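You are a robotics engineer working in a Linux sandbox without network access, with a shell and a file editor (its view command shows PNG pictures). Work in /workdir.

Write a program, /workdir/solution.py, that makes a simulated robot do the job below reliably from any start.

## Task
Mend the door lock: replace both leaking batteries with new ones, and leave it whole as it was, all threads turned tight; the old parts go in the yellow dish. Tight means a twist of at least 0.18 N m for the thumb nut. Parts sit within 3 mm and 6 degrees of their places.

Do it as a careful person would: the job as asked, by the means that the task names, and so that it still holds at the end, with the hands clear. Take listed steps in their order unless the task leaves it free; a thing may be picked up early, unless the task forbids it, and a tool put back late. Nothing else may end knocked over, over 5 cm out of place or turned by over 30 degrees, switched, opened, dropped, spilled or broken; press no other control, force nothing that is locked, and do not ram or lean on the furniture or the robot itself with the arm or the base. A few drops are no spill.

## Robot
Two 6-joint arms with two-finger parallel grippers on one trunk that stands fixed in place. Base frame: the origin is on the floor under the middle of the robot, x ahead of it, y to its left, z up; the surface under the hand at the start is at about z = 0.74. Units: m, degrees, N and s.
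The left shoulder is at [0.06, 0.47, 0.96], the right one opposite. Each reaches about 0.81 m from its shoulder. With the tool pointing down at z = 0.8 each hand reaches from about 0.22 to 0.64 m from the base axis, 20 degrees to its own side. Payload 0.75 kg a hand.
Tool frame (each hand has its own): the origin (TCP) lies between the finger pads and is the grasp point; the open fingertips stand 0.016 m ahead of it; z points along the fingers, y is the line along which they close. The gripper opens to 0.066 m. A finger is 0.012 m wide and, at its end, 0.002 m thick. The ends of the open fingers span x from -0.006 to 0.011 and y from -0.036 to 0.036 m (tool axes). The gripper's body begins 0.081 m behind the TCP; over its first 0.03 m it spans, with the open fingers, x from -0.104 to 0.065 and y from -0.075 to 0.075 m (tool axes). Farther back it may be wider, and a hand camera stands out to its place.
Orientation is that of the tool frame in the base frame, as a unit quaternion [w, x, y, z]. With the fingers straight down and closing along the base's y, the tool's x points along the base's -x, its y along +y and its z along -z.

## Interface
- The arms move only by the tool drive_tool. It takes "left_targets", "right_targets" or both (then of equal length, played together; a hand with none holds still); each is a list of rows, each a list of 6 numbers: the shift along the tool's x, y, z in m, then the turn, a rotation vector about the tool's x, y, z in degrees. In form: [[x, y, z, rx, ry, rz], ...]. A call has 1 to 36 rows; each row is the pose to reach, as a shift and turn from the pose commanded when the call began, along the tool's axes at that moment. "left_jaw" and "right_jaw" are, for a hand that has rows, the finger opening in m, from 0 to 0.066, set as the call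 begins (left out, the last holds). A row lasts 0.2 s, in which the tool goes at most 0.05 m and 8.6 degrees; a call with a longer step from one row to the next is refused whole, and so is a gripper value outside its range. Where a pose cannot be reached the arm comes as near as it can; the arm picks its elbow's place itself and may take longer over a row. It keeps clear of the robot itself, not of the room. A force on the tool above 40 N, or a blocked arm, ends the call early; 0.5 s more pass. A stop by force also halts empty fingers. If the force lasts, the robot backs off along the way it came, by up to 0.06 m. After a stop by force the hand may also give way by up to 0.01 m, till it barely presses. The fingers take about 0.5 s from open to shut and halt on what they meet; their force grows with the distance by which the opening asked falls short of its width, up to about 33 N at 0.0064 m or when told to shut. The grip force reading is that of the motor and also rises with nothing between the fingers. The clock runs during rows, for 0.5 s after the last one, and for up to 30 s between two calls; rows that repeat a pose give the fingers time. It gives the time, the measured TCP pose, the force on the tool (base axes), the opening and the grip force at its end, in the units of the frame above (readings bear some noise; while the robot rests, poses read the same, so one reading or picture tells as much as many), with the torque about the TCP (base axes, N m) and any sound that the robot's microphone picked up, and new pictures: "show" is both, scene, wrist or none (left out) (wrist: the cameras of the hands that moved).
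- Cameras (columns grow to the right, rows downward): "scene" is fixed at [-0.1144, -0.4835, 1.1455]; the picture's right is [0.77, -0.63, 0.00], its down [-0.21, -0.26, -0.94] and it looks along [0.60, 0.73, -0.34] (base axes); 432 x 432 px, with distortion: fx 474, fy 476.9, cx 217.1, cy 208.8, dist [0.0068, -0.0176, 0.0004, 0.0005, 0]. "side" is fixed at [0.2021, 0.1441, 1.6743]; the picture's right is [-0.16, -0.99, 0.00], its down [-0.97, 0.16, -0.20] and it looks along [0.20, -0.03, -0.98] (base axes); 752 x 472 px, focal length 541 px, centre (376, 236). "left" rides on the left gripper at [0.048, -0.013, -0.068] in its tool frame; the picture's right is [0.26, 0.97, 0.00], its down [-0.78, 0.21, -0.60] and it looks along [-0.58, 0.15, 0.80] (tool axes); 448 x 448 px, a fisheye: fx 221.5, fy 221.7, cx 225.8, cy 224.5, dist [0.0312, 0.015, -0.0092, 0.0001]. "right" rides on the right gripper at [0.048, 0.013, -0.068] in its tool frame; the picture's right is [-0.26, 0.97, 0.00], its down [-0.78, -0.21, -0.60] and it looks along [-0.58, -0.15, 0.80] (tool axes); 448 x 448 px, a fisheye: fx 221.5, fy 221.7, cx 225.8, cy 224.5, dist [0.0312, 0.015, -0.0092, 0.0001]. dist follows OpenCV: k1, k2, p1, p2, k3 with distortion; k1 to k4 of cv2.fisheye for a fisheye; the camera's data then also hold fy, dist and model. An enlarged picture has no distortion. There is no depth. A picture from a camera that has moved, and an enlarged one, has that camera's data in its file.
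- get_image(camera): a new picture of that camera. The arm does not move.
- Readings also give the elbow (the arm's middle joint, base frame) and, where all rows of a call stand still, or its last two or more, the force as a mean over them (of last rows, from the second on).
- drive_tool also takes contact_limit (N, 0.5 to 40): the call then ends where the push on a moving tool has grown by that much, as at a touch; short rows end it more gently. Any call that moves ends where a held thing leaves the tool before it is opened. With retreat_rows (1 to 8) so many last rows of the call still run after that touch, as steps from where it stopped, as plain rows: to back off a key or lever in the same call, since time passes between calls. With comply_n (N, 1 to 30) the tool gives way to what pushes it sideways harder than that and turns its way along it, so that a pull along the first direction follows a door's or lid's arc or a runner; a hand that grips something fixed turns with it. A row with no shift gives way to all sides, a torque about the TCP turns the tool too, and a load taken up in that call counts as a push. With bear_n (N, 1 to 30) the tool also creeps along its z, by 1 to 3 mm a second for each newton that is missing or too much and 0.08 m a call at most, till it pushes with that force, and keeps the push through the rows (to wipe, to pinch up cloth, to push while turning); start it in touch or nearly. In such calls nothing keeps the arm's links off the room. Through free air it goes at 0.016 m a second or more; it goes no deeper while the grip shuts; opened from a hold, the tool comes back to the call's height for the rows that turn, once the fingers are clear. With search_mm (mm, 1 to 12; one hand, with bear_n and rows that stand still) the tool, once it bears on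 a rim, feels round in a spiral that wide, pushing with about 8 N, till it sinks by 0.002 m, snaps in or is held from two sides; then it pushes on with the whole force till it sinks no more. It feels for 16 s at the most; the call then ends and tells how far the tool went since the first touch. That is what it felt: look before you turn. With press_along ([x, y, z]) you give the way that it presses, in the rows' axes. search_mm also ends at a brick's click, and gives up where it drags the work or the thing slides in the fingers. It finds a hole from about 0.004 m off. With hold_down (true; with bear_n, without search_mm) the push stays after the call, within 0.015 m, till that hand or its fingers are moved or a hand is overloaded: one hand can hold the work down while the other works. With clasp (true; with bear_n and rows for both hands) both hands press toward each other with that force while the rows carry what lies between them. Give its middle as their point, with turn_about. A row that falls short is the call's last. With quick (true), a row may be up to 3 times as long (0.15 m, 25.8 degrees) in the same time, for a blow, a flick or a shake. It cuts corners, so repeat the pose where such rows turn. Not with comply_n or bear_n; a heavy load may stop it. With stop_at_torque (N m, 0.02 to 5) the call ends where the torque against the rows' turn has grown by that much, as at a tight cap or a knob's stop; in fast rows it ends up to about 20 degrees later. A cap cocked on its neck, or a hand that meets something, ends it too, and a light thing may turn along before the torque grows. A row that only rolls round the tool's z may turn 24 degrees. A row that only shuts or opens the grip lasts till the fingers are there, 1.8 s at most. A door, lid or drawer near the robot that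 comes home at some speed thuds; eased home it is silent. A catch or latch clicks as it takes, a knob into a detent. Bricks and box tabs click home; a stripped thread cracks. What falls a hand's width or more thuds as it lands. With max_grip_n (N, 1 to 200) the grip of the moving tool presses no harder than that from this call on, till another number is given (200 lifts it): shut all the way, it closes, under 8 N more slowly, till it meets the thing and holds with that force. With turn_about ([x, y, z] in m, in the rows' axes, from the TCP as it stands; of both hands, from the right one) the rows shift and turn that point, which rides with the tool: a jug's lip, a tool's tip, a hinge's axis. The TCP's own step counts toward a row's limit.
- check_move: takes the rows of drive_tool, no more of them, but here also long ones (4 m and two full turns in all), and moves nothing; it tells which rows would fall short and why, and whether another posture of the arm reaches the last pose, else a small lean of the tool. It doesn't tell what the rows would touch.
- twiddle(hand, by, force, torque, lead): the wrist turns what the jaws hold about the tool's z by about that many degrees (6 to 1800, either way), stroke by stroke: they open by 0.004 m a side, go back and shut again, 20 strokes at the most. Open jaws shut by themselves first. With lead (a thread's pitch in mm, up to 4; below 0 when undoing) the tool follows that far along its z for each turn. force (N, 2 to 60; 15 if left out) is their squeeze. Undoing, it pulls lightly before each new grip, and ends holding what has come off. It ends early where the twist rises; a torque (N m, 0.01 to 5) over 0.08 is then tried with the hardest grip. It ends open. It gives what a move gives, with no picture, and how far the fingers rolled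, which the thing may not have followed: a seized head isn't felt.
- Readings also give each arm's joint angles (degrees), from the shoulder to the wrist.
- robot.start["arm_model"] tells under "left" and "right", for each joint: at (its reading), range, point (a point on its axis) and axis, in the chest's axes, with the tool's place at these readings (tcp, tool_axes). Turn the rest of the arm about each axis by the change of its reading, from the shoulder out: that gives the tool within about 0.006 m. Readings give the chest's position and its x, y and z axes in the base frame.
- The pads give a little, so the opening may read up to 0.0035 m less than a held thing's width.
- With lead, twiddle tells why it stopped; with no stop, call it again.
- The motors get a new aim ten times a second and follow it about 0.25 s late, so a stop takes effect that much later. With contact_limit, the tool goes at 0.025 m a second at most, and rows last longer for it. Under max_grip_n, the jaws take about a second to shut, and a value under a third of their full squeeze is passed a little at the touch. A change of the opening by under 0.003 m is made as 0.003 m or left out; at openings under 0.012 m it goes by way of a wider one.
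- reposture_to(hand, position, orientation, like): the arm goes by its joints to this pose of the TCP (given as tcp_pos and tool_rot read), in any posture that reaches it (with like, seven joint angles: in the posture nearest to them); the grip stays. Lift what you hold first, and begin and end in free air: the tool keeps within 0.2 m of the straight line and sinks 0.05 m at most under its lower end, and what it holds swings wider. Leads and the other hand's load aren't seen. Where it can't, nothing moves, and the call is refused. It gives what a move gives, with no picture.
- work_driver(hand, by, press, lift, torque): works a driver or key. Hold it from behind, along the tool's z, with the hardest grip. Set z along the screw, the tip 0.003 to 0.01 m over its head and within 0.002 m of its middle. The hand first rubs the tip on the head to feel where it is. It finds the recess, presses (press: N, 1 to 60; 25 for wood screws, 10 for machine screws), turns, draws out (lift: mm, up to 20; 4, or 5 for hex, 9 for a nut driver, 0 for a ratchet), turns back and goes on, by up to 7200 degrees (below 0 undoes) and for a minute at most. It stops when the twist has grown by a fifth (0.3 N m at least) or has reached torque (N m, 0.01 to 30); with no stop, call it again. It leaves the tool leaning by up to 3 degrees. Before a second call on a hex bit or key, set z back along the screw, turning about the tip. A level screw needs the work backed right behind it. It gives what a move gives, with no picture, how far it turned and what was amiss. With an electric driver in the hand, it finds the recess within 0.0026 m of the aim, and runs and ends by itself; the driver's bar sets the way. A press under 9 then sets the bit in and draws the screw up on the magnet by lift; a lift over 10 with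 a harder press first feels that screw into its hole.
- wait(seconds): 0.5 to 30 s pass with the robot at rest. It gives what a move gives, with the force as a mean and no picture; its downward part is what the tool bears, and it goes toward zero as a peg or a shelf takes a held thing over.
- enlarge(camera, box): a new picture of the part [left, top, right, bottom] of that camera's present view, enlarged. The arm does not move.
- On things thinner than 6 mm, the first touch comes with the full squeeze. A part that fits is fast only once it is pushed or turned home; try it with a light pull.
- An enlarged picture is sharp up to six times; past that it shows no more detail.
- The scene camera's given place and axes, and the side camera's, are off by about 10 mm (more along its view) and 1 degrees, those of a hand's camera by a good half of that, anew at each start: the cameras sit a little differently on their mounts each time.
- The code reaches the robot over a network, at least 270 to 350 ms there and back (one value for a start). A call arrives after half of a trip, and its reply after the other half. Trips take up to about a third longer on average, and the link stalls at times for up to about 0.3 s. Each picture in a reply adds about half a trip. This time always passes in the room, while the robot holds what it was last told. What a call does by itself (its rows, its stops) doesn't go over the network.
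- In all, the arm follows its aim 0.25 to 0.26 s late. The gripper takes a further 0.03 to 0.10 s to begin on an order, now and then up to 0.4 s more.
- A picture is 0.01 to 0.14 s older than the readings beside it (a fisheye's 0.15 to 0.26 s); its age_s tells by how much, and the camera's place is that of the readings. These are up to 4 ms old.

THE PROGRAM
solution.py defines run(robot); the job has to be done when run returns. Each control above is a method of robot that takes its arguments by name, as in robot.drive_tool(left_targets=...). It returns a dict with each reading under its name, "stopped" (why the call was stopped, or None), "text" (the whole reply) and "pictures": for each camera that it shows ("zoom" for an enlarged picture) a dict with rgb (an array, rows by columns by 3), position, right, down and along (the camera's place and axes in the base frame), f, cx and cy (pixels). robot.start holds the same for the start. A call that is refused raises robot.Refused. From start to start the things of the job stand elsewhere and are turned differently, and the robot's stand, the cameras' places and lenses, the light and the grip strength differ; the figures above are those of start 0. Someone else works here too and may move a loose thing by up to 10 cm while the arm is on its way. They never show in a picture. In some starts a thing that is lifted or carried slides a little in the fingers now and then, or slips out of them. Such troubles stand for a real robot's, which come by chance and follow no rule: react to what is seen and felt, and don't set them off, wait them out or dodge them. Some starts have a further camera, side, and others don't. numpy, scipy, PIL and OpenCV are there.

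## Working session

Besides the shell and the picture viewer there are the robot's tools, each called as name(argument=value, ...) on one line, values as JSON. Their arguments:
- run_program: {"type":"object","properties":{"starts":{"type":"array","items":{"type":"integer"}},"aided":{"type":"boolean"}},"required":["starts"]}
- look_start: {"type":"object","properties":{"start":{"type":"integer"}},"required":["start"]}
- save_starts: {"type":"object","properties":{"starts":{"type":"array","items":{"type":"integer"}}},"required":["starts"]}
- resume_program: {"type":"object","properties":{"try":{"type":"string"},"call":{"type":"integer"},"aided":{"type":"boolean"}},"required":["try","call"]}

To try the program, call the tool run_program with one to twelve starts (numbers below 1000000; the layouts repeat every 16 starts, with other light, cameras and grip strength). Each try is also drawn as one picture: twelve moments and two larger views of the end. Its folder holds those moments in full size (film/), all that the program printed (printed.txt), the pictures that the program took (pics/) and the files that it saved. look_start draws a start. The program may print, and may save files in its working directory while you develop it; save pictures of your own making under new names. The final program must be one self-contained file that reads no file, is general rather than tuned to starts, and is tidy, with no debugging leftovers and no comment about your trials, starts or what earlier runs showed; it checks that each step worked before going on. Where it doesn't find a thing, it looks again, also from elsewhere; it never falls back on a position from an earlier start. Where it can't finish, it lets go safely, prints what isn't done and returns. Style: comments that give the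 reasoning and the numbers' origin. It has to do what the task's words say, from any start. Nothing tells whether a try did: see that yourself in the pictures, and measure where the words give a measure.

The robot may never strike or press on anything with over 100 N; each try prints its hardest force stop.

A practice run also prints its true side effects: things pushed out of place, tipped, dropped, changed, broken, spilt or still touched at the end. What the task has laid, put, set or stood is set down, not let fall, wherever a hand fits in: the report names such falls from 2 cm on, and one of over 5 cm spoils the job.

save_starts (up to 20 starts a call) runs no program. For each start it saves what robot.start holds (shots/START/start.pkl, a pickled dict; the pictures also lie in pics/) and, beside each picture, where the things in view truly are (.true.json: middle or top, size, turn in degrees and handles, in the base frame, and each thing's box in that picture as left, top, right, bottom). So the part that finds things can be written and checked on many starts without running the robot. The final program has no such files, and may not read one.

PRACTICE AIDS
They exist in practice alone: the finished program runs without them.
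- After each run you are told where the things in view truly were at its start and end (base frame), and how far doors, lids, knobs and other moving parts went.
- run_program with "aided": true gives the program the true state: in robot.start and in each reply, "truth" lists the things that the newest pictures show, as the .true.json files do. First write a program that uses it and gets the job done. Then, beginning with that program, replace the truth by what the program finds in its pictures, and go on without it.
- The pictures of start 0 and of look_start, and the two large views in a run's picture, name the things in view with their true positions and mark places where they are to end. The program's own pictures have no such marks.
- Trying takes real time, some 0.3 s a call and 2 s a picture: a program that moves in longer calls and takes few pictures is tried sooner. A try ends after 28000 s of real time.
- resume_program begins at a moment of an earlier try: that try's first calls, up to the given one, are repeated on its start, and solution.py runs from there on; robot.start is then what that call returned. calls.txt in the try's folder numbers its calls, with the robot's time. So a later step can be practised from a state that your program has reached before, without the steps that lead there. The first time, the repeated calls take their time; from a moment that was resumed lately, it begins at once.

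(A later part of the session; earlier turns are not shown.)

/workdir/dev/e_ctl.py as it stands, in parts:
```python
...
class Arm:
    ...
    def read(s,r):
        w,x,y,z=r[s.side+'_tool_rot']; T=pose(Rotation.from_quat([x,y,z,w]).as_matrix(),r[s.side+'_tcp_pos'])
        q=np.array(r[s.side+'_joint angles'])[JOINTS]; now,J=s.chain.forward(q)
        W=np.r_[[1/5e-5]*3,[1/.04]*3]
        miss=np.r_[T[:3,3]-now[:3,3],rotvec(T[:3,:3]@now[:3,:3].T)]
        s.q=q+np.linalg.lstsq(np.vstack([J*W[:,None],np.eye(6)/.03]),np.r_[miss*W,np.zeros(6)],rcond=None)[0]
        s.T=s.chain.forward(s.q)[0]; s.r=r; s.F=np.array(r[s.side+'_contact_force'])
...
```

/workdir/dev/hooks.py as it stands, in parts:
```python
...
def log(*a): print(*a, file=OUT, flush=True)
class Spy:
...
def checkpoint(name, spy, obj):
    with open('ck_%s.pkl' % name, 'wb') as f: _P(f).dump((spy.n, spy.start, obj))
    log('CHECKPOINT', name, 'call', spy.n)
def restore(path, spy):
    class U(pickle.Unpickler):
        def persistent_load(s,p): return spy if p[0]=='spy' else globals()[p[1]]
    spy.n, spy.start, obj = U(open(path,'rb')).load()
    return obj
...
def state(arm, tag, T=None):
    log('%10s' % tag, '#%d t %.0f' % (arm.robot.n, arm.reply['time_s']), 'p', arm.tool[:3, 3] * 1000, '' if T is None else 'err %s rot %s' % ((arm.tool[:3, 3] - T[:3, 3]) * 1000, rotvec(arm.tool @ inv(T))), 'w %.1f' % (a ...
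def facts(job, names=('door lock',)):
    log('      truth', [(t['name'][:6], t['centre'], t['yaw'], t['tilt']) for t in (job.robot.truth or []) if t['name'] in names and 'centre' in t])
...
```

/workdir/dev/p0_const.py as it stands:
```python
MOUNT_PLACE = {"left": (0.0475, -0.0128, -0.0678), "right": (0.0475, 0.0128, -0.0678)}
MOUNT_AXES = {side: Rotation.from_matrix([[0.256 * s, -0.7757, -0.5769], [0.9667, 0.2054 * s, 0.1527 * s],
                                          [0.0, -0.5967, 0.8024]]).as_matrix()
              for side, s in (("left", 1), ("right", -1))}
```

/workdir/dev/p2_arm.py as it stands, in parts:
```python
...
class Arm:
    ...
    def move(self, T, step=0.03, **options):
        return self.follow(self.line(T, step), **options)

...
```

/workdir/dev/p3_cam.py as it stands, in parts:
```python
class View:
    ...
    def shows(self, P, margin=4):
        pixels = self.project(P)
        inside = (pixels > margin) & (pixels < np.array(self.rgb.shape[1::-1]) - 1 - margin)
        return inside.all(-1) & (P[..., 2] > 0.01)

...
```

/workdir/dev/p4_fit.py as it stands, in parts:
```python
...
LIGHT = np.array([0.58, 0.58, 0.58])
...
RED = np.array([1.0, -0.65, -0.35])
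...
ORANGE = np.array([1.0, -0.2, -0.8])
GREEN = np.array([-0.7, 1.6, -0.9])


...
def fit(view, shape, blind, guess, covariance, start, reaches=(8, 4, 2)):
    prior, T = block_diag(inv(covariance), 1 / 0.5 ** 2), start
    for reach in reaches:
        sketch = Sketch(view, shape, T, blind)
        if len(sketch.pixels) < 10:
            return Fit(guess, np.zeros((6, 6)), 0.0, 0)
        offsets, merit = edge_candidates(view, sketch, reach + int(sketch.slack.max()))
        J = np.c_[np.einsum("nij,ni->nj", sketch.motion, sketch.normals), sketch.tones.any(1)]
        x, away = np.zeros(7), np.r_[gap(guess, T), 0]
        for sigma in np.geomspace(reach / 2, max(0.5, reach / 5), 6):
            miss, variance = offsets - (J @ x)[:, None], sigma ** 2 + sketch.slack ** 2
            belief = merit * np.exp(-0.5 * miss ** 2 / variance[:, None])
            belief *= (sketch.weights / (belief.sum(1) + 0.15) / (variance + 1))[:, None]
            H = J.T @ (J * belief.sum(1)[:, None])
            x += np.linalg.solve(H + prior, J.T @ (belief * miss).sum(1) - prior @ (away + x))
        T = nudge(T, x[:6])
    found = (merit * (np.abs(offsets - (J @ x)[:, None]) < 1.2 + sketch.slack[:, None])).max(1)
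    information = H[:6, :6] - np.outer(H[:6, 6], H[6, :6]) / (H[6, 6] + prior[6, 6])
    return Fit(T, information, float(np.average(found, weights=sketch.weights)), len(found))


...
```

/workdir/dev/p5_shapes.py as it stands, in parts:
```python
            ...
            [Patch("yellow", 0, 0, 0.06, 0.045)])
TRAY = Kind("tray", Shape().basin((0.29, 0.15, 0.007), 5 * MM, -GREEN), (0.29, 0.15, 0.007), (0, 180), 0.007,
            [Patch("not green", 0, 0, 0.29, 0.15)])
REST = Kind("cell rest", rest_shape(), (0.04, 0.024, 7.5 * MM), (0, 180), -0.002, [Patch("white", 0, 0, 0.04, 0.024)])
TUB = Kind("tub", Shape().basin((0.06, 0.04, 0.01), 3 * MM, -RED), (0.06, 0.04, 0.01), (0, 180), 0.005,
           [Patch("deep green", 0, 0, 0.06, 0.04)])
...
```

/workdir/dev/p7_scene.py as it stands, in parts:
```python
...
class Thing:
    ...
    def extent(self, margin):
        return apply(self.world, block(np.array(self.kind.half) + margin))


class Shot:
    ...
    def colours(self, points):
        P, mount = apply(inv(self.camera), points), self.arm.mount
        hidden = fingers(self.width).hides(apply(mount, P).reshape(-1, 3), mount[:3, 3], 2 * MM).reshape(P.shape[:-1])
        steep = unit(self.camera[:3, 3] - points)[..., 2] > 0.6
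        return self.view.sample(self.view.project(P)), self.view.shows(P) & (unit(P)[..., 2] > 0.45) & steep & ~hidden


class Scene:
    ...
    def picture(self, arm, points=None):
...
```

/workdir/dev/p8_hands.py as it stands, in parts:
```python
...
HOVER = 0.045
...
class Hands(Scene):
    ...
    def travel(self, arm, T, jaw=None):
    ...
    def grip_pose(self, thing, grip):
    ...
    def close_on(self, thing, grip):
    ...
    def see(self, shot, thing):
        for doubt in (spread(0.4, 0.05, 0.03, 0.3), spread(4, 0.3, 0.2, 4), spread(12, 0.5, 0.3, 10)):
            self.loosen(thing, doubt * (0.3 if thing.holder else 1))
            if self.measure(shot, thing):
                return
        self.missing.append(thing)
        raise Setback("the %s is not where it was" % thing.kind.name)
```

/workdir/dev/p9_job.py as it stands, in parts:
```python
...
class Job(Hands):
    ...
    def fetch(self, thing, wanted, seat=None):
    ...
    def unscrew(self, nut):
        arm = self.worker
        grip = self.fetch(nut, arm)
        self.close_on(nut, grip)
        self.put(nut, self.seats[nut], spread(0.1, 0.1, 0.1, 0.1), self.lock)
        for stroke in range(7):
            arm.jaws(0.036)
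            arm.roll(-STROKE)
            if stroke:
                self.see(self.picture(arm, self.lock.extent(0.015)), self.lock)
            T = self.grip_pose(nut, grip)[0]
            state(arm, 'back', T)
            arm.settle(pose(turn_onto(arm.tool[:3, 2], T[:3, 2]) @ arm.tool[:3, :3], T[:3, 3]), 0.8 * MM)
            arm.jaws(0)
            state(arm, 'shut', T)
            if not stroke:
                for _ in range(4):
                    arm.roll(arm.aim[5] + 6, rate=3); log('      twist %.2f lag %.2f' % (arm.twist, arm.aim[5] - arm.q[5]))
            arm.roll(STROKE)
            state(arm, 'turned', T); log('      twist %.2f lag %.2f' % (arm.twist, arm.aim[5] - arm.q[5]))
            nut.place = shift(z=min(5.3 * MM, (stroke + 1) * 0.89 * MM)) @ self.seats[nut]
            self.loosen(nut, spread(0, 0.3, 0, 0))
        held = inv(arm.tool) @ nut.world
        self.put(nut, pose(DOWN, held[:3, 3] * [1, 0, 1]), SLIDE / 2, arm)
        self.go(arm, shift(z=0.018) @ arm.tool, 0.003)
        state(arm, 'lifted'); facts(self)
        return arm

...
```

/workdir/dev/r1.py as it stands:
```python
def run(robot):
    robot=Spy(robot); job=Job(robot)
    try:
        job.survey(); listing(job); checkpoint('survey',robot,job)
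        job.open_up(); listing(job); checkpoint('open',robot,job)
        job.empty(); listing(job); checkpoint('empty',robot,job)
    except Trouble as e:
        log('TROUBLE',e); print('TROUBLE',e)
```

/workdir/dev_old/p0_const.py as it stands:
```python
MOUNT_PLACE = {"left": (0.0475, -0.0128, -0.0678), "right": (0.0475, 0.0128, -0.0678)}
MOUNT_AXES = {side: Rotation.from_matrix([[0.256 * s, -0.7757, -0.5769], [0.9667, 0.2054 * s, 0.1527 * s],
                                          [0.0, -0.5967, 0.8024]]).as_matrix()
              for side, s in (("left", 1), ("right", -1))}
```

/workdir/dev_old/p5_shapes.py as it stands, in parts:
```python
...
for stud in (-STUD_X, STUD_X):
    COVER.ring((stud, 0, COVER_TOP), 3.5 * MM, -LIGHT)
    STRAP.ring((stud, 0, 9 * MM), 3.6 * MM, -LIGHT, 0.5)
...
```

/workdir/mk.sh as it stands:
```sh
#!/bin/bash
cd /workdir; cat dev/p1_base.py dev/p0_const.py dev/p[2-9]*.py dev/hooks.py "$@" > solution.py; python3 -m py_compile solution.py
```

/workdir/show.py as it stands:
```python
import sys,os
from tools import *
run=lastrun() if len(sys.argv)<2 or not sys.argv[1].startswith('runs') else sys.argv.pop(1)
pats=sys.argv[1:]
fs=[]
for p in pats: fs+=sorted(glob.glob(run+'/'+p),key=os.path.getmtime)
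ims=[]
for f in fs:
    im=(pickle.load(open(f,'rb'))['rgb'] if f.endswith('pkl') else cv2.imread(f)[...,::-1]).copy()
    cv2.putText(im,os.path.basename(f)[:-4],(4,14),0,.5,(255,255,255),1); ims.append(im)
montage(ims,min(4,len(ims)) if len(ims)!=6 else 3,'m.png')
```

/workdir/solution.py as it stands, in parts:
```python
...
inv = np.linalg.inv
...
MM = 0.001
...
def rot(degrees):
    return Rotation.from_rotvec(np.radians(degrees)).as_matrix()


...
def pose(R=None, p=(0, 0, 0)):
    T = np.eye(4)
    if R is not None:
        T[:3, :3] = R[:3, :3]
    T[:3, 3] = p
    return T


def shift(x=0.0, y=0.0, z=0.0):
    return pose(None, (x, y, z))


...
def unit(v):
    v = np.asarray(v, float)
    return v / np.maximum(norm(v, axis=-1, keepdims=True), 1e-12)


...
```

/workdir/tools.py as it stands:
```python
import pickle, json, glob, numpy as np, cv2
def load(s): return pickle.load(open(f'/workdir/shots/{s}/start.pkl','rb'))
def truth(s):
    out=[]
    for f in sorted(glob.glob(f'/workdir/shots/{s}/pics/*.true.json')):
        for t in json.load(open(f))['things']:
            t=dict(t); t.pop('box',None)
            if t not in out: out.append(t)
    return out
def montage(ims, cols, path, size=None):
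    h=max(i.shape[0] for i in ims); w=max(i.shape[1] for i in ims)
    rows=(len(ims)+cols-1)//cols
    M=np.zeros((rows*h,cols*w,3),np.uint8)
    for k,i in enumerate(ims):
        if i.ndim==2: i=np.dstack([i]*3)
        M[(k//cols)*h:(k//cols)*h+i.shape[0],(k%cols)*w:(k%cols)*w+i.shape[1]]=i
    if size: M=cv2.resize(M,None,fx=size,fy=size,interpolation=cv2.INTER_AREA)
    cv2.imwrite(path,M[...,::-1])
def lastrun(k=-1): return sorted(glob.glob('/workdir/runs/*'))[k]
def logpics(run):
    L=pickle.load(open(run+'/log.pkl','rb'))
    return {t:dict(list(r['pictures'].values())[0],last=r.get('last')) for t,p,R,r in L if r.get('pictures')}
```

```bash
cd /workdir; cut -c1-150 runs/017_start0/log.txt | grep -v "back #\|shut #\|turned #" | head -120; python3 show.py runs/017_start0 'see_00[0-2]*'
```

```text
   see #2 l fingers    share 1.00 n 112 moved [ 7.5 -1.8 -6.3] [-0.9 -0.1 -0.3]
   see #4 l fingers    share 1.00 n 87 moved [0.1 0.4 0. ] [ 0.5 -0.2  0.3]
   see #6 r fingers    share 0.87 n 112 moved [-10.1   1.3   8.3] [ 0.3 -0.1 -0.1]
   see #8 r fingers    share 0.81 n 91 moved [-0.1  0.   0.2] [ 0.1 -0.2  0. ]
   spot tray 1.00 [0.33 0.06 0.75] 89
   see #11 l tray       share 0.44 n 158 moved [ 5.6 -2.1 -2.5] [1.3 1.9 2.7]
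   spot leaflet 0.99 [0.59 0.16 0.74] -86
   spot lock 0.70 [0.37 0.1  0.76] 111
   see #11 l lock       share 0.79 n 197 moved [ 1.8  0.3 -6. ] [3.  0.7 0. ]
   see #11 l lock       share 0.92 n 215 moved [ 0.8 -0.5 -2.8] [-2.3 -3.9 -0.9]
   see #11 l lock       share 0.92 n 215 moved [ 0.8 -0.5 -2.8] [-2.3 -3.9 -0.9]
   spot yellow dish 0.98 [ 0.27 -0.1   0.76] 95
   see #11 l yellow dish share 0.86 n 156 moved [-6.3 -3.2 -4.8] [-0.2 -0.7 -3.8]
   spot cell rest 0.91 [ 0.4  -0.09  0.75] 89
   see #11 l cell rest  share 1.00 n 134 moved [-2.2 -2.1 -0.7] [-0.  -0.1  1.1]
   spot fresh cell 0.55 [ 0.45 -0.16  0.75] -144
   see #11 l fresh cell share 0.89 n 67 moved [-1.2 -0.9  1.4] [-0.   1.2 -3.9]
   spot tray 1.00 [0.33 0.1  0.75] 92
   see #13 l tray       share 0.49 n 107 moved [-2.9  4.4  1.3] [ 0.4  0.4 -1.4]
   see #13 l lock       share 0.90 n 211 moved [3.6 1.9 0.5] [ 0.2 -0.3  0.5]
   see #13 l yellow dish share 0.00 n 91 moved [-0.  0.  0.] [ 0. -0. -0.]
   see #13 l cell rest  share 1.00 n 90 moved [-1.2  3.6  3.8] [ 0.1  0.2 -0.3]
   see #13 l fresh cell share 0.00 n 0 moved [ 0.  0. -0.] [ 0.  0. -0.]
   spot tray 0.99 [0.33 0.1  0.75] 92
   see #15 l tray       share 0.37 n 84 moved [-2.1  6.5 -0.2] [ 0.1 -0.  -1.3]
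   see #15 l lock       share 0.76 n 56 moved [-0.   0.3 -0.1] [0.  0.  0.1]
   see #15 l yellow dish share 0.00 n 0 moved [0. 0. 0.] [ 0. -0. -0.]
   see #15 l cell rest  share 0.97 n 47 moved [-0.4  2.   1.1] [-0.   0.1 -0.2]
   see #15 l fresh cell share 0.66 n 75 moved [ 0.3 -0.3  0.9] [0.  0.5 1.7]
   spot fresh cell 0.73 [ 0.53 -0.05  0.75] 54
   see #15 l fresh cell share 0.90 n 75 moved [-1.3 -3.2 -3.3] [-0.   4.3  4.7]
   spot tray 0.89 [0.33 0.1  0.75] 92
   see #18 r tray       share 0.21 n 115 moved [-3.3 11.4 -4.1] [0.3 0.6 4.1]
   see #18 r lock       share 0.80 n 190 moved [  4.8 -18.8   9. ] [ 0.5 -2.3  4.3]
   see #18 r yellow dish share 0.94 n 210 moved [11.9 -6.  -9.8] [ 1.2 -1.4  0.9]
   see #18 r cell rest  share 0.99 n 134 moved [-0.8 -2.3  6.1] [-1.5  0.7  0.2]
   see #18 r fresh cell share 0.80 n 74 moved [-0.3 -0.1  0.3] [-0.  -0.8 -0.4]
   see #18 r fresh cell share 0.83 n 18 moved [-0.1 -0.2 -1.2] [ 0.1  0.6 -0.4]
   spot tray 0.92 [0.33 0.1  0.75] 89
   see #20 r tray       share 0.14 n 113 moved [-1.2 -7.5 -0.3] [-0.1  0.   2.8]
   see #20 r lock       share 0.81 n 21 moved [ 9.7  2.  -4.7] [ 0.3 -0.8 -0.1]
   see #20 r yellow dish share 0.29 n 29 moved [-0.4 -1.5 -1.2] [-0.3 -0.1  0.3]
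   see #20 r cell rest  share 0.99 n 128 moved [ 2.8 -3.9 -3.4] [-0.7 -0.5  0.8]
   spot tub 0.97 [ 0.47 -0.3   0.75] 92
   see #20 r tub        share 0.15 n 220 moved [-0.6  3.4 -0.8] [ 0.1 -0.1 -1. ]
   see #20 r fresh cell share 0.83 n 75 moved [-0.3  0.5  0.3] [0.  0.4 0. ]
   see #20 r fresh cell share 0.86 n 75 moved [-0.5 -1.  -1.3] [-0.  -0.2  0.4]
   thing leaflet [586.02 163.33 740.  ] -86 tilt 0.0
   thing cover [369.2  123.59 776.95] -70 tilt 0.0
   thing thumb nut [386.22  76.57 800.93] -70 tilt 0.0
   thing thumb nut [352.2  170.6  800.97] -70 tilt 0.0
   thing lock [369.19 123.6  759.95] -70 tilt 0.0
   thing yellow dish [ 274.67 -101.05  759.43] 91 tilt 0.0
   thing cell rest [406.51 -94.09 754.88] 91 tilt 0.0
   thing fresh cell [ 448.42 -152.67  755.25] -147 tilt 2.4
   thing fresh cell [531.   -58.57 749.03] 59 tilt 4.0
   offsets [ 1.26  0.04  0.16 -3.3   2.63  0.49]
   offsets [-0.7  -0.59  1.88  2.39 -0.52  5.07]
CHECKPOINT survey call 20
   grip thumb nut 1.0290045367459275 (30, 0, False) left
   see #23 l lock       share 0.90 n 175 moved [-4.   0.6  2.3] [-0.   0.6  0.1]
   see #23 l thumb nut  share 0.89 n 56 moved [-0.2 -0.2  0.4] [ 0. -0.  0.]
   at grip #30 t 81 p [390.7   75.87 813.11] err [ 1.88 -0.82  1.12] rot [ 0.04 -0.19  0.06] w 35.7 F [-1.3  2.1  0.4] q6 10
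      twist 0.28 lag 1.31
      twist 0.21 lag 0.97
      twist 0.14 lag 0.59
      twist 0.13 lag 0.39
      twist 0.05 lag 0.67
   see #44 l lock       share 0.85 n 89 moved [-0.1  0.1  0.1] [-0.1  0.7  0.1]
      twist 0.13 lag 0.33
   see #50 l lock       share 0.86 n 88 moved [-0.  -0.   0.2] [-0.1  0.2  0.1]
      twist 0.08 lag 0.60
   see #55 l lock       share 0.86 n 88 moved [ 0.2 -0.1  0.1] [-0.1  0.1  0.1]
      twist -0.00 lag 0.42
   see #63 l lock       share 0.86 n 88 moved [-0.1  0.1 -0.1] [-0.1  0.1  0.2]
      twist 0.05 lag 0.10
   see #68 l lock       share 0.86 n 88 moved [-0.1 -0.  -0.2] [-0.1  0.1  0.2]
      twist 0.11 lag 0.70
   see #74 l lock       share 0.85 n 89 moved [ 0.2 -0.1 -0. ] [-0.1  0.1  0. ]
      twist 0.04 lag 0.69
    lifted #77 t 186 p [388.06  77.58 825.03]  w 24.7 F [ 12.8 -13.6  -3.7] q6 159
      truth [('door l', [0.392, 0.184, 0.778], -71.0, 0)]
   see #78 l thumb nut  share 0.89 n 44 moved [-0.2  0.  -0.1] [-0.1 -1.3 -0. ]
   set down thumb nut [0.45 0.14 0.74] 109.21434666807356 0 3.8723292514379164
   see #80 l thumb nut  share 0.90 n 45 moved [ 0.1  0.  -0.3] [-0. -0. -0.]
      down #82 t 195 p [451.94 136.88 761.42] err [ 0.45 -0.74  3.28] rot [-0.16  0.04 -0.02] w 24.7 F [-13.6  10.    7.8] q6 149
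   see #86 l thumb nut  share 0.96 n 56 moved [-0.  -0.4  3. ] [ 0.  -0.2  0. ]
   grip thumb nut 1.0337299174386332 (30, 0, False) left
   see #88 l lock       share 0.95 n 107 moved [-0.9  0.9  0.3] [ 0.3  0.2 -0.5]
   see #88 l thumb nut  share 0.94 n 56 moved [-0.1 -0.2  0.6] [0. 0. 0.]
   at grip #92 t 216 p [357.11 170.95 811.47] err [0.99 0.42 0.26] rot [-0.08 -0.19 -0.07] w 35.7 F [ 4.8 -4.6 -2.1] q6 5
      twist 0.29 lag 0.88
      twist 0.23 lag 0.49
      twist 0.12 lag 0.62
      twist 0.16 lag 0.48
      twist 0.08 lag 0.27
   see #104 l lock       share 0.78 n 134 moved [0.  0.6 0. ] [0.1 0.  0.4]
      twist 0.01 lag 0.39
   see #110 l lock       share 0.78 n 134 moved [ 0.2  0.2 -0.1] [ 0.  -0.  -0.1]
      twist 0.14 lag 0.71
   see #116 l lock       share 0.78 n 134 moved [-0.1 -0.  -0.3] [-0.  -0.  -0.1]
      twist 0.02 lag 0.28
   see #121 l lock       share 0.77 n 136 moved [ 0.1 -0.1 -0.3] [-0.  -0.  -0.2]
      twist -0.01 lag 0.42
   see #127 l lock       share 0.78 n 135 moved [ 0.3 -0.  -0. ] [-0.1 -0.  -0. ]
      twist 0.00 lag 0.41
   see #133 l lock       share 0.77 n 135 moved [ 0.1  0.3 -0.1] [-0.1 -0.1  0.1]
      twist 0.13 lag 0.30
    lifted #136 t 315 p [356.57 171.02 834.05]  w 24.3 F [-1.7  2.8 -1.9] q6 159
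      truth [('door l', [0.392, 0.184, 0.778], -71.0, 0)]
   see #137 l thumb nut  share 0.94 n 45 moved [ 0.2 -0.  -0.1] [ 0.  -1.1  0. ]
   set down thumb nut [0.43 0.2  0.74] 114.0318374666002 0 3.7585834280994947
   see #139 l thumb nut  share 0.92 n 45 moved [ 0.3  0.  -0.3] [ 0.  -0.5 -0. ]
      down #141 t 324 p [429.41 197.23 760.86] err [ 2.03 -1.05  2.55] rot [-0.34 -0.31 -0.27] w 24.3 F [-9.5  7.2  4.4] q6 149
   see #145 l thumb nut  share 0.96 n 56 moved [-0.3 -0.6  2.3] [ 0.1 -0.2 -0. ]
   grip cover 0.05447303973483031 (0, 0, False) left
   see #147 l lock       share 0.76 n 78 moved [-0.5 -0.8 -0.4] [-0.1  0.2 -0.2]
   see #147 l cover      share 0.73 n 192 moved [ 0.1 -0.2 -1. ] [-0.   0.1  0.1]
   at grip #150 t 345 p [375.9  119.25 790.7 ] err [ 1.29 -0.92  0.61] rot [ 0.01 -0.29 -0.09] w 66.1 F [ 7.7 -7.2 -0.9] q6 -22
   see #153 l cover      share 0.86 n 182 moved [-0.2 -0.  -0.6] [-0.1 -0.3 -0. ]
```

View /workdir/m.png

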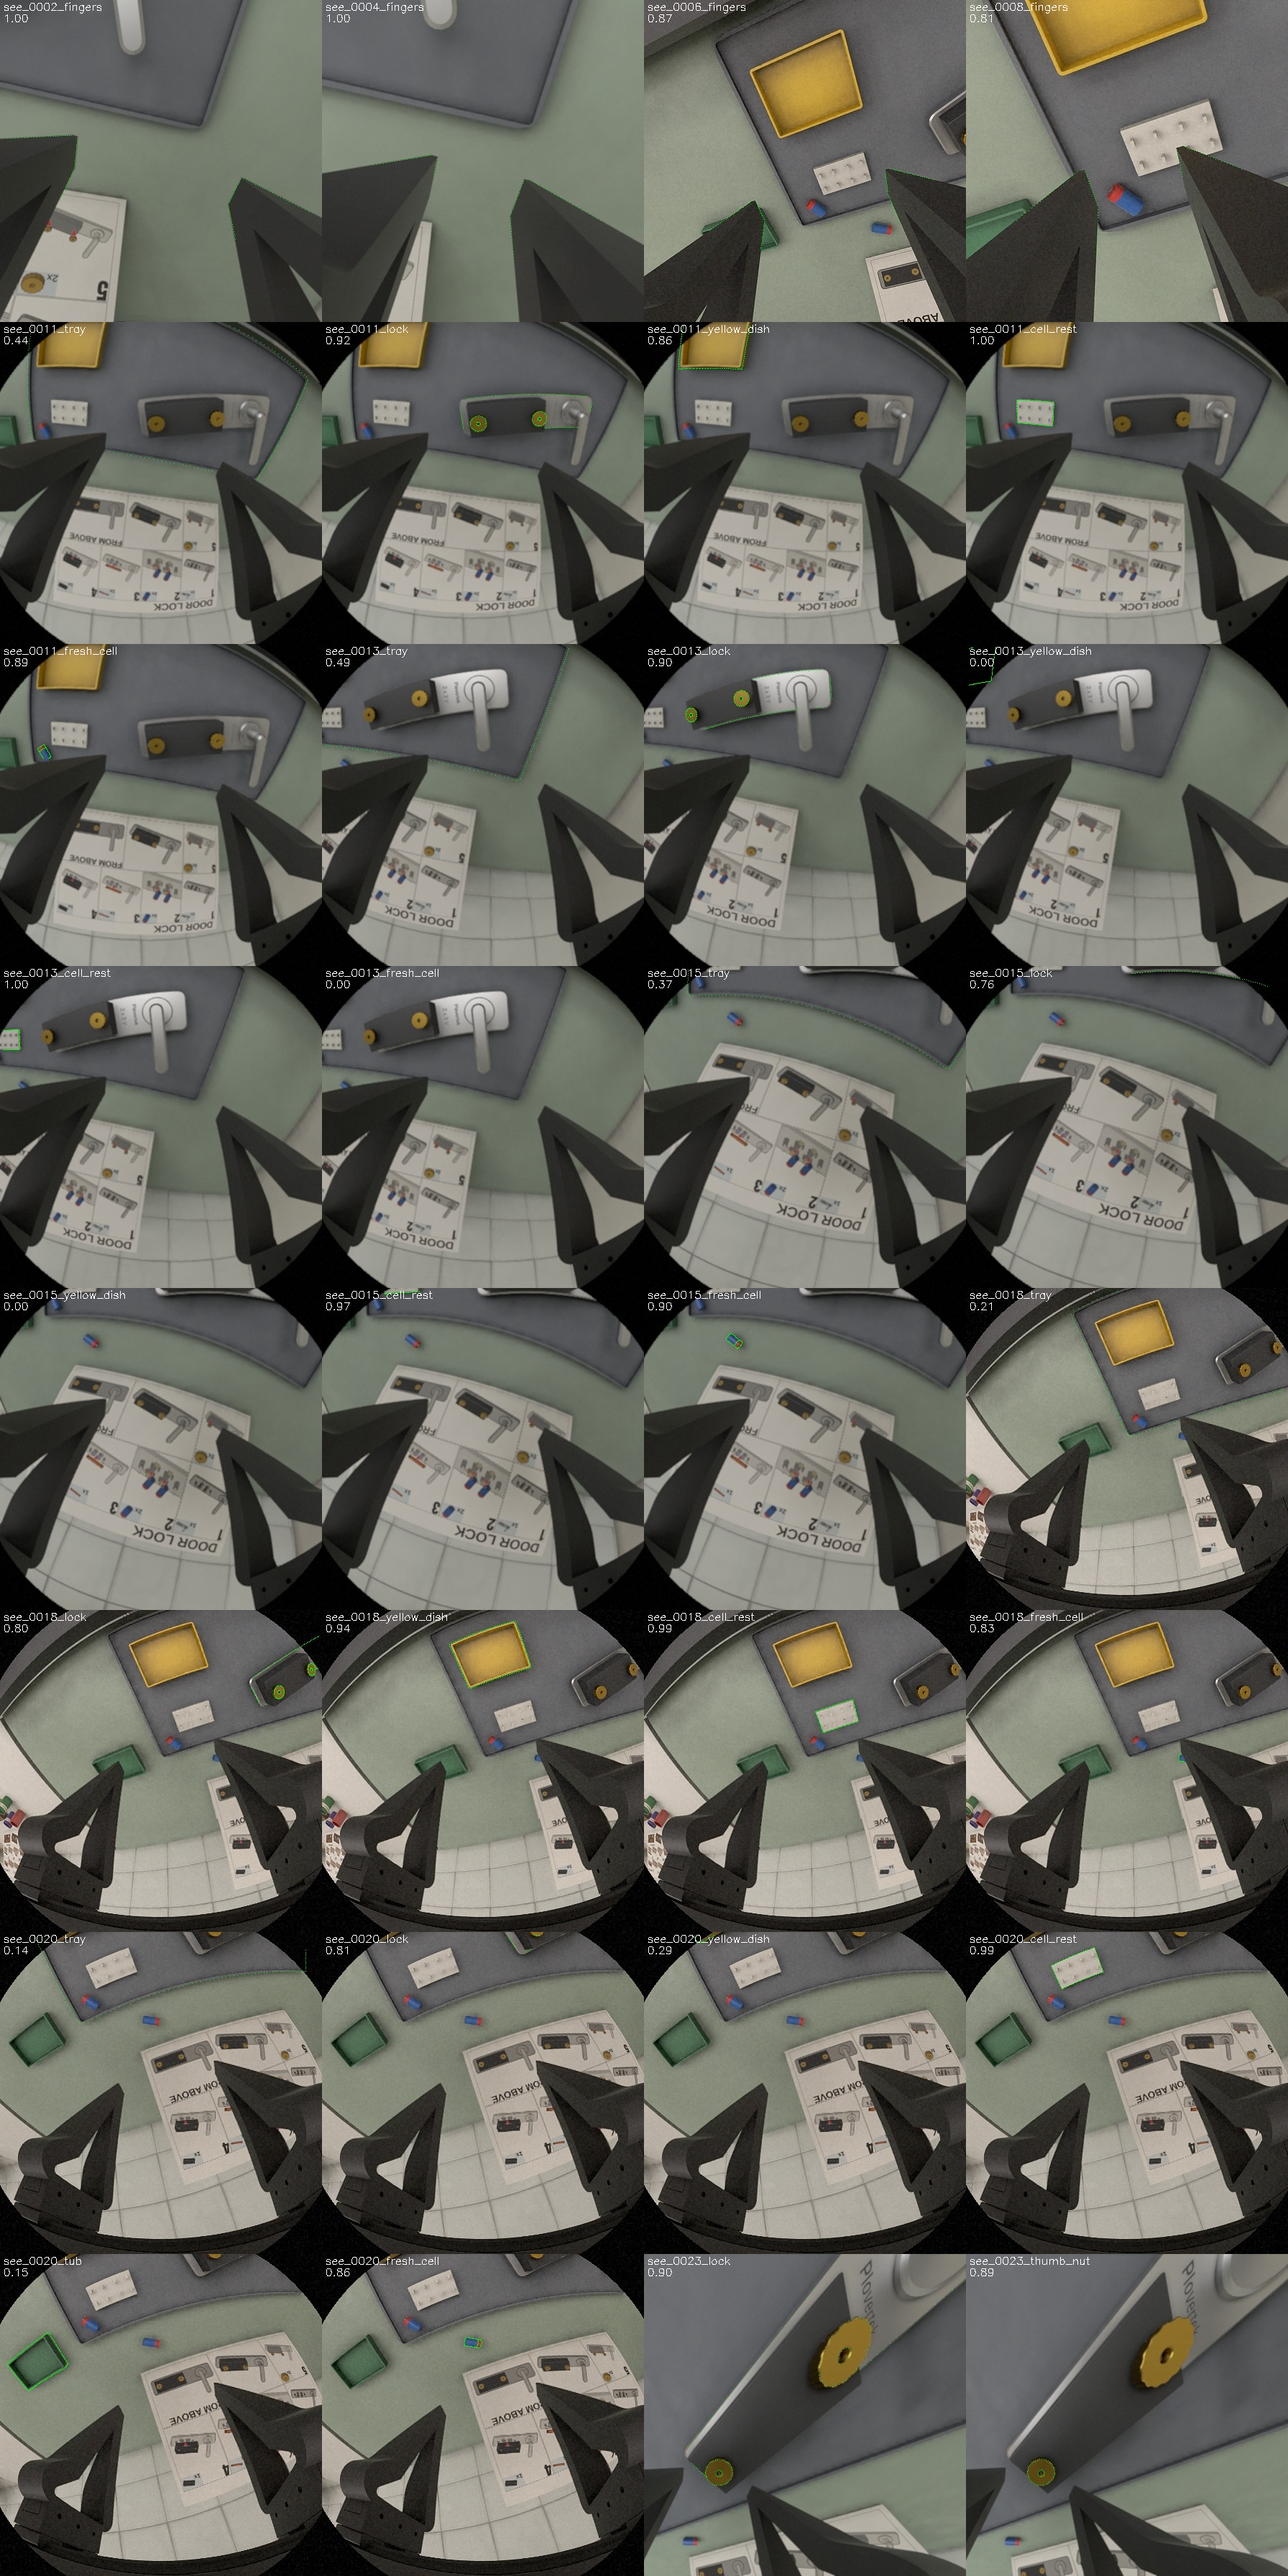

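```bash
cd /workdir; python3 - <<'E'
s=open('dev/p5_shapes.py').read()
s=s.replace("5 * MM, -GREEN)","5 * MM, -LIGHT)").replace("3 * MM, -RED)","3 * MM, -LIGHT)")
open('dev/p5_shapes.py','w').write(s)
s=open('dev/p4_fit.py').read()
s=s.replace("GREEN = np.array([-0.7, 1.6, -0.9])\n","").replace("if len(sketch.pixels) < 10:","if len(sketch.pixels) < 24:")
open('dev/p4_fit.py','w').write(s)
s=open('dev/p3_cam.py').read()
s=s.replace("& (P[..., 2] > 0.01)","& (P[..., 2] > 0.01) & (unit(P)[..., 2] > 0.48)")
open('dev/p3_cam.py','w').write(s)
s=open('dev/p7_scene.py').read()
s=s.replace(" & (unit(P)[..., 2] > 0.45)","")
open('dev/p7_scene.py','w').write(s)
s=open('show.py').read()
s=s.replace("montage(ims,min(4,len(ims)) if len(ims)!=6 else 3,'m.png')","ims=ims[-16:]; montage(ims,min(4,len(ims)) if len(ims)!=6 else 3,'m.png',.8 if len(ims)>8 else None)")
open('show.py','w').write(s)
E
sed -i "s/log('      twist %.2f lag %.2f' % (arm.twist, arm.aim\[5\] - arm.q\[5\]))$/log('      twist %.2f' % arm.twist)/; s/state(arm, 'turned', T); log.*/state(arm, 'turned', T)/" dev/p9_job.py
./mk.sh dev/r1.py
```

```text
(no output)
```

run_program(starts=[0], aided=true)

```text
start 0: the program ran to its end; ended at 523 s after 238 calls; force stops 0; side effects: none; picture: runs/018_start0/film.png
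truly, at the start (base frame, m): door lock middle [0.392, 0.184, 0.778], turned -71.0 degrees; battery cover middle [0.379, 0.121, 0.779], turned -71.0 degrees; fresh battery middle [0.541, -0.064, 0.748], turned -31.0 degrees; fresh battery middle [0.456, -0.158, 0.755], turned 121.0 degrees; thumb nut middle [0.363, 0.169, 0.803], turned -71.0 degrees; thumb nut middle [0.395, 0.074, 0.803], turned -71.0 degrees; yellow dish top [0.279, -0.101, 0.75], turned -90.0 degrees; yellow dish middle [0.279, -0.101, 0.758], turned -90.0 degrees; repair tray middle [0.34, 0.093, 0.747], turned -90.0 degrees; cell rest middle [0.414, -0.097, 0.753], turned -90.0 degrees; leaflet middle [0.7, 0.099, 0.873], turned -90.0 degrees; recycling tub middle [0.468, -0.31, 0.75], turned -90.0 degrees
truly, at the end (base frame, m): door lock middle [0.387, 0.18, 0.778], turned -74.0 degrees; battery strap middle [0.253, 0.224, 0.75], turned -91.0 degrees; battery cover middle [0.541, 0.194, 0.757], turned -91.0 degrees; fresh battery middle [0.541, -0.064, 0.748], turned -31.0 degrees; fresh battery middle [0.456, -0.158, 0.755], turned 121.0 degrees; thumb nut middle [0.426, 0.221, 0.753], turned 0.0 degrees; thumb nut middle [0.442, 0.171, 0.753], turned -2.0 degrees; leaking battery middle [0.277, -0.076, 0.759], turned -72.0 degrees; leaking battery middle [0.285, -0.113, 0.758], turned -71.0 degrees; yellow dish top [0.279, -0.102, 0.75], turned -90.0 degrees; yellow dish middle [0.279, -0.102, 0.758], turned -90.0 degrees; cell rest middle [0.414, -0.098, 0.753], turned -90.0 degrees; repair tray middle [0.341, 0.093, 0.747], turned -90.0 degrees; recycling tub middle [0.468, -0.31, 0.75], turned -90.0 degrees
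```

```bash
cd /workdir; L=runs/018_start0/log.txt; grep "thing\|offsets\|CHECK" $L | head -16; sed -n '/grip cover/,$p' $L | cut -c1-150 | grep -v "thing\|offsets"; python3 show.py runs/018_start0 'see_01[4-9]*' 'see_02*'
```

```text
   thing tray [336.46  90.64 743.89] 90 tilt 0.1
   thing leaflet [598.02 225.33 740.  ] -86 tilt 0.0
   thing cover [376.2  122.24 779.36] -70 tilt 0.0
   thing thumb nut [393.    75.14 803.35] -70 tilt 0.0
   thing thumb nut [359.36 169.31 803.37] -70 tilt 0.0
   thing lock [376.21 122.25 762.36] -70 tilt 0.0
   thing yellow dish [ 277.97 -106.64  759.29] 90 tilt 0.0
   thing fresh cell [ 458.86 -161.12  753.56] -146 tilt 5.5
   thing fresh cell [543.12 -63.81 751.49] 59 tilt 2.7
   thing cell rest [ 415.18 -100.17  753.99] 91 tilt 0.0
   thing tub [ 473.39 -312.64  750.11] 91 tilt 0.1
   offsets [ 0.53 -0.29  0.26 -3.04  1.35 -0.48]
   offsets [-1.   -0.54 -0.2   1.55  0.95  4.68]
CHECKPOINT survey call 20
   thing tray [338.71  92.15 743.66] 90 tilt 0.2
   thing leaflet [598.02 225.33 740.  ] -86 tilt 0.0
   grip cover 0.05131138928538476 (0, 0, False) left
   see #157 l lock       share 0.79 n 70 moved [-0.4 -2.3 -1.1] [-0.3  0.1 -0.2]
   see #157 l cover      share 0.76 n 190 moved [ 0.3 -0.3 -1.5] [-0.1 -0.1 -0.1]
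   at grip #159 t 356 p [381.31 119.77 792.8 ] err [ 0.71  0.38 -0.33] rot [ 0.23 -0.15 -0.25] w 66.1 F [-0.6  0.5 -0.5] q6 -21
      shut #160 t 358 p [381.57 119.18 792.89] err [ 0.97 -0.22 -0.25] rot [ 0.07 -0.18 -0.27] w 57.0 F [-3.4  2.9 -0.3] q6 -21
   see #162 l cover      share 0.88 n 154 moved [-0.6 -0.1 -1.5] [-0.7 -0.6  0.1]
   set down cover [0.54 0.2  0.74] 269.97898360140357 0 5.266409326175904
   see #164 l cover      share 0.82 n 154 moved [0.1 0.3 0.9] [0.9 0.6 0.2]
      down #166 t 379 p [539.71 194.11 771.1 ] err [ 2.21 -0.97 -0.16] rot [-0.21 -0.38 -0.02] w 57.0 F [-10.4   6.2  -0.3] q6 -59
   see #170 l cover      share 0.96 n 204 moved [ 0.5 -0.3 -1.1] [-0.  -0.8 -0.2]
   grip strap 0.052149526823827654 (0, 0, False) left
   see #172 l lock       share 0.76 n 303 moved [ 0.1 -0.1 -0.5] [ 0.  -0.1 -0.3]
   see #172 l strap      share 0.96 n 154 moved [-0.   0.1 -0.3] [ 0.  0. -0.]
   at grip #177 t 400 p [381.5  118.58 801.06] err [ 0.89 -0.99  0.63] rot [-0.05 -0.09  0.03] w 27.0 F [ 3.2 -2.5 -1.5] q6 -21
      shut #178 t 402 p [381.66 118.37 801.22] err [ 1.04 -1.2   0.78] rot [-0.21 -0.04  0.  ] w 14.8 F [ 2.2 -4.   0.2] q6 -21
   see #180 l strap      share 0.89 n 89 moved [-0.6 -0.1 -0.7] [ 0.  -1.1 -0. ]
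   set down strap [0.25 0.22 0.74] 269.9829630647097 0 4.755780807844583
   see #182 l strap      share 0.92 n 91 moved [0.  0.  0.1] [-0. -0.  0.]
      down #184 t 416 p [253.91 219.77 763.76] err [-0.75  1.15  2.61] rot [ 0.3   0.25 -0.11] w 14.8 F [-3.3  5.6 18.9] q6 -35
   see #188 l strap      share 0.94 n 168 moved [ 1.3 -0.2  3.1] [ 0.  -0.5  0.1]
CHECKPOINT open call 188
   grip leaking cell 1.6941875325238405 (0, 0, False) left
   see #190 l lock       share 0.91 n 367 moved [-1.7  0.2 -1.1] [-0.3  0.5  0. ]
   see #190 l leaking cell share 0.68 n 60 moved [0.3 0.  0.4] [ 0.   0.1 -0.1]
   at grip #197 t 441 p [377.6  141.1  782.79] err [ 0.88 -0.58 -0.38] rot [ 0.06 -0.04 -0.12] w 27.0 F [ 8.3 -7.  -0.8] q6 67
      shut #198 t 443 p [377.38 141.5  782.63] err [ 0.65 -0.18 -0.54] rot [ 0.15 -0.08 -0.12] w 15.6 F [ 3.1 -2.6  0. ] q6 67
      pull #199 t 445 p [377.22 141.61 783.23] err [-0.16  0.1   0.6 ] rot [ 0.09  0.07 -0.01] w 15.6 F [ -4.3   4.3 -10.4] q6 67
      truth [('door l', [0.392, 0.183, 0.778], -71.0, 0)]
      pull #200 t 447 p [377.04 142.04 783.63] err [-0.33  0.54  1.  ] rot [0.18 0.18 0.02] w 15.6 F [  4.9  -4.7 -11.6] q6 67
      truth [('door l', [0.392, 0.183, 0.778], -71.0, 0)]
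      pull #201 t 449 p [376.87 142.46 786.7 ] err [-0.51  0.96  4.07] rot [0.25 0.32 0.08] w 15.6 F [  6.7  -7.3 -13.7] q6 67
      truth [('door l', [0.392, 0.183, 0.778], -71.0, 0)]
   #202 drive_tool: None ['heard: pop']
      pull #202 t 451 p [376.32 142.46 793.05] err [-1.05  0.96 10.42] rot [0.29 0.39 0.08] w 15.6 F [ 0.2 -0.8 -8. ] q6 67
      truth [('door l', [0.392, 0.183, 0.778], -71.0, 0)]
   see #204 l leaking cell share 0.72 n 38 moved [-0.9 -0.2  1.2] [0.  1.2 0.4]
   set down leaking cell [ 0.28 -0.08  0.75] 19.250304769237157 0 0.2705437092852718
   see #206 l leaking cell share 0.61 n 38 moved [ 0.  -0.1  0.3] [0.  1.2 0.3]
   see #207 l yellow dish share 0.98 n 139 moved [ 6.5 -0.9 -5.2] [-0.3 -1.   0.1]
      down #209 t 465 p [281.23 -78.83 769.76] err [ 1.59 -2.09  2.82] rot [-0.54 -0.17 -0.29] w 15.6 F [ 5.8 -9.7  4.5] q6 89
   see #213 l leaking cell share 0.65 n 74 moved [-0.4  1.6  3.5] [ 0.1  0.4 -0.5]
   grip leaking cell 1.3032516349751901 (0, 5, True) left
   see #215 l lock       share 0.87 n 461 moved [ 5.9 -0.7  2.8] [-0.1 -1.   0.1]
   see #215 l leaking cell share 0.76 n 64 moved [-0.1 -0.1  0.5] [-0.  -0.  -0.1]
   at grip #222 t 489 p [388.08 104.96 782.3 ] err [-0.48  0.05 -0.93] rot [-0.    0.11 -0.21] w 27.4 F [ 0.3  0.4 -3.7] q6 68
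      shut #223 t 491 p [388.12 105.39 782.32] err [-0.43  0.47 -0.9 ] rot [ 0.17  0.06 -0.14] w 15.6 F [ 4.6 -3.4  0.7] q6 69
      pull #224 t 492 p [387.84 105.38 782.64] err [-0.28 -0.01  0.31] rot [-0.    0.01 -0.01] w 15.6 F [ 13.1 -16.5 -10.3] q6 69
      truth [('door l', [0.392, 0.183, 0.778], -71.0, 0)]
      pull #225 t 494 p [387.81 105.39 783.23] err [-0.31  0.    0.9 ] rot [ 0.   -0.01 -0.02] w 15.6 F [  6.7  -8.5 -12.5] q6 69
      truth [('door l', [0.392, 0.183, 0.778], -71.0, 0)]
      pull #226 t 496 p [386.45 105.32 783.76] err [-1.68 -0.07  1.43] rot [ 0.18  0.15 -0.14] w 15.6 F [  4.7  -6.5 -13.5] q6 69
      truth [('door l', [0.391, 0.183, 0.778], -72.0, 0)]
      pull #227 t 499 p [385.72 105.86 787.41] err [-2.4   0.47  5.08] rot [0.36 0.42 0.01] w 15.6 F [  1.1  -4.3 -17.6] q6 69
      truth [('door l', [0.39, 0.183, 0.781], -72.0, 1)]
   see #229 l leaking cell share 0.64 n 36 moved [-0.5 -0.1  1.1] [0.  2.  0.4]
   set down leaking cell [ 0.28 -0.11  0.75] 19.117543781925075 10 1.1424827591337372
   #230 drive_tool: None ['heard: pop']
   see #231 l leaking cell share 0.68 n 36 moved [-0.1 -0.1  0.2] [ 0.  -0.1  0.3]
   see #232 l yellow dish share 0.96 n 134 moved [ 3.  -1.2 -2.5] [-0.2 -0.6  0. ]
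      down #234 t 516 p [ 286.79 -113.38  769.96] err [ 1.87 -1.6   2.66] rot [-0.31 -0.28 -0.15] w 15.6 F [-9.6 24.8  0. ] q6 91
   see #238 l leaking cell share 0.62 n 74 moved [-0.4  3.7  2.7] [ 0.   0.3 -0.5]
CHECKPOINT empty call 238
```

View /workdir/m.png

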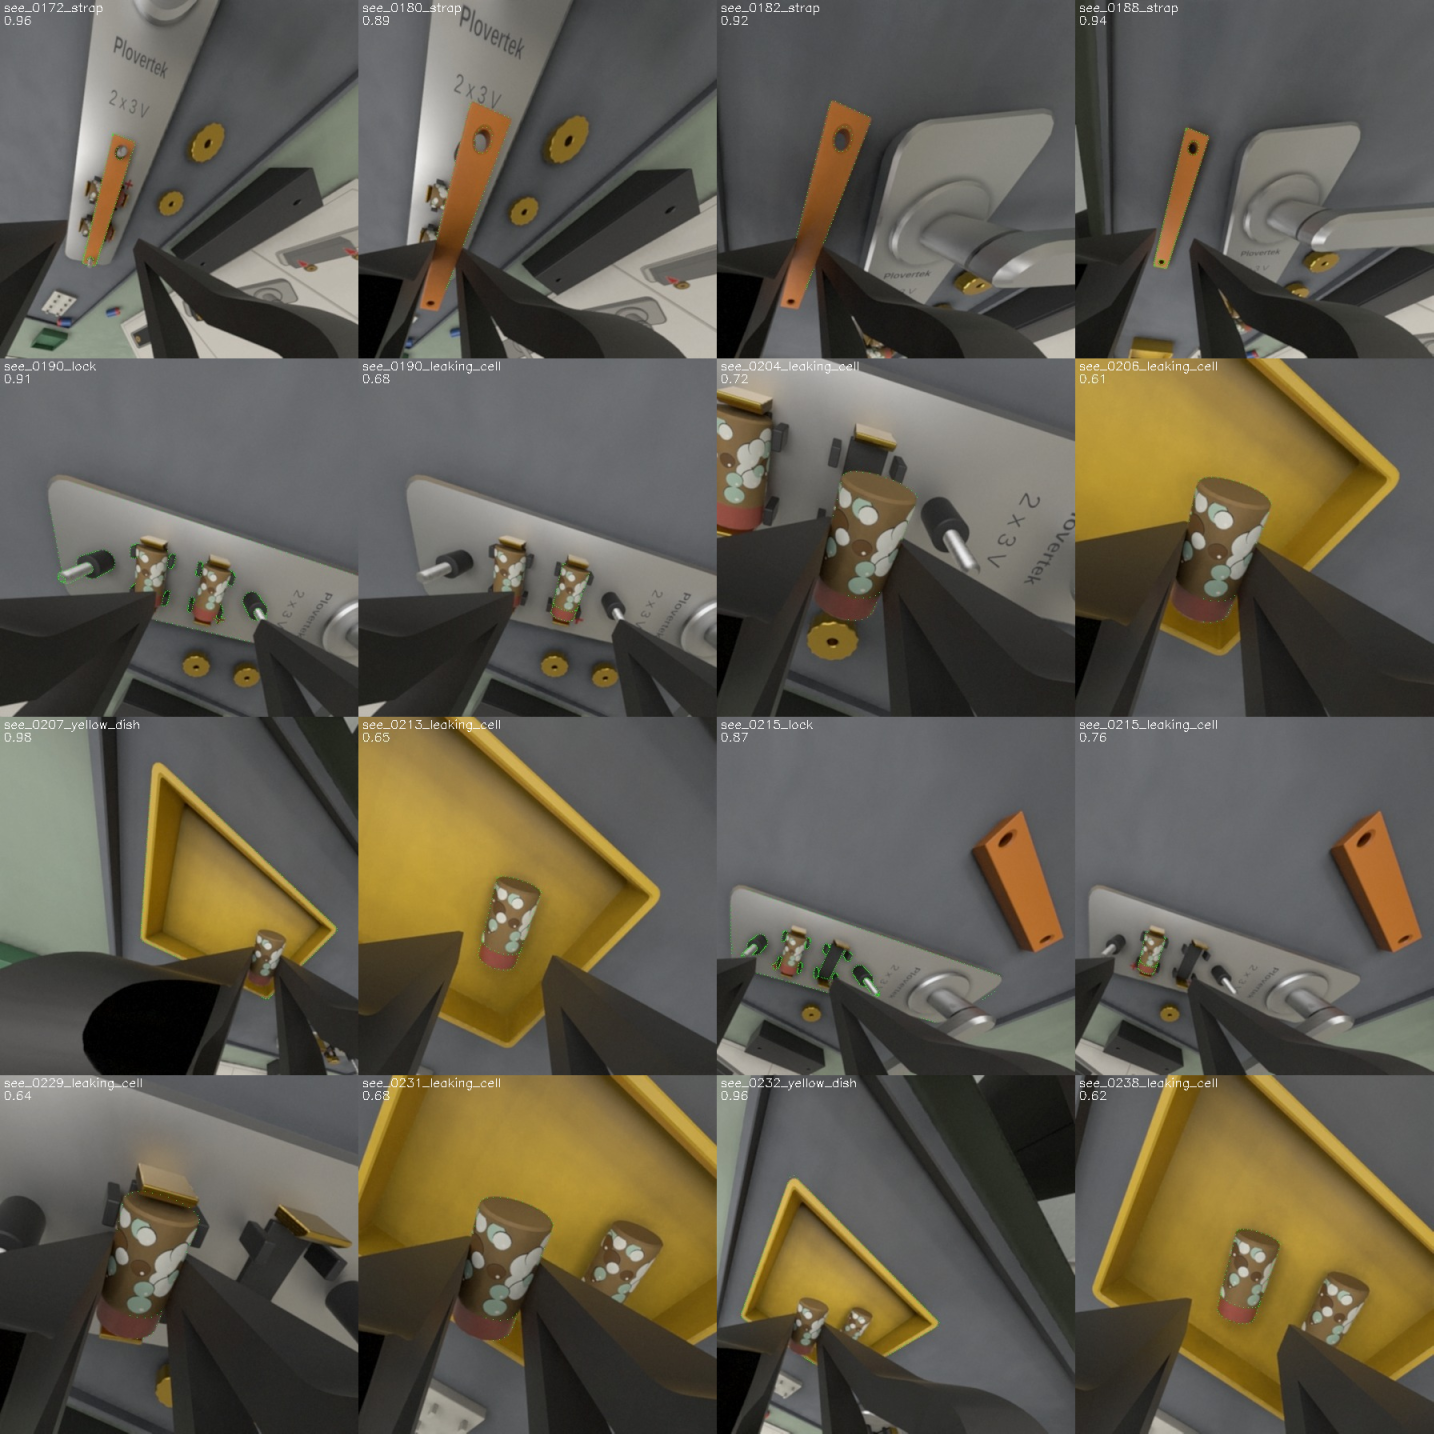

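```bash
cd /workdir; cat > dev/r2.py <<'E'
MODE='pitch'
def run(robot):
    robot=Spy(robot); job=restore('/workdir/runs/018_start0/ck_open.pkl',robot)
    old=job.old[1]; job.failed_grips=[]
    g=job.fetch(old,job.worker); grip=g._replace(lean=0,slant=False); arm=grip.arm
    job.travel(arm,job.grip_pose(old,grip)[0]@shift(z=-HOVER)); job.see(job.picture(arm,job.lock.extent(.015)),job.lock)
    C=old.world; job.close_on(old,grip); T0=arm.tool
    checkpoint('held',robot,(job,C,T0))
    def show(tag):
        state(arm,tag,T0); log('      M',np.array(arm.reply['left_moment'])@C[:3,:3]); facts(job,('door lock','leaking battery'))
    def about(x,y,z,rx,ry,rz,up): 
        P=C@shift(x,y,z); return shift(z=up)@P@pose(rot([rx,ry,rz]))@inv(P)@T0
    for a in (0,4,8,12,16,20,25):
        arm.move(about(.015,0,0,0,a,0,.004),.002,free=False); show('pitch %d'%a)
    job.picture(arm,job.lock.extent(.01))
    for a in (12,0,-8,-16):
        arm.move(about(-.015*np.sign(-a),0,0,0,a,0,.008),.002,free=False); show('pitch %d'%a)
    job.picture(arm,job.lock.extent(.01))
E
./mk.sh dev/r2.py
```

```text
(no output)
```

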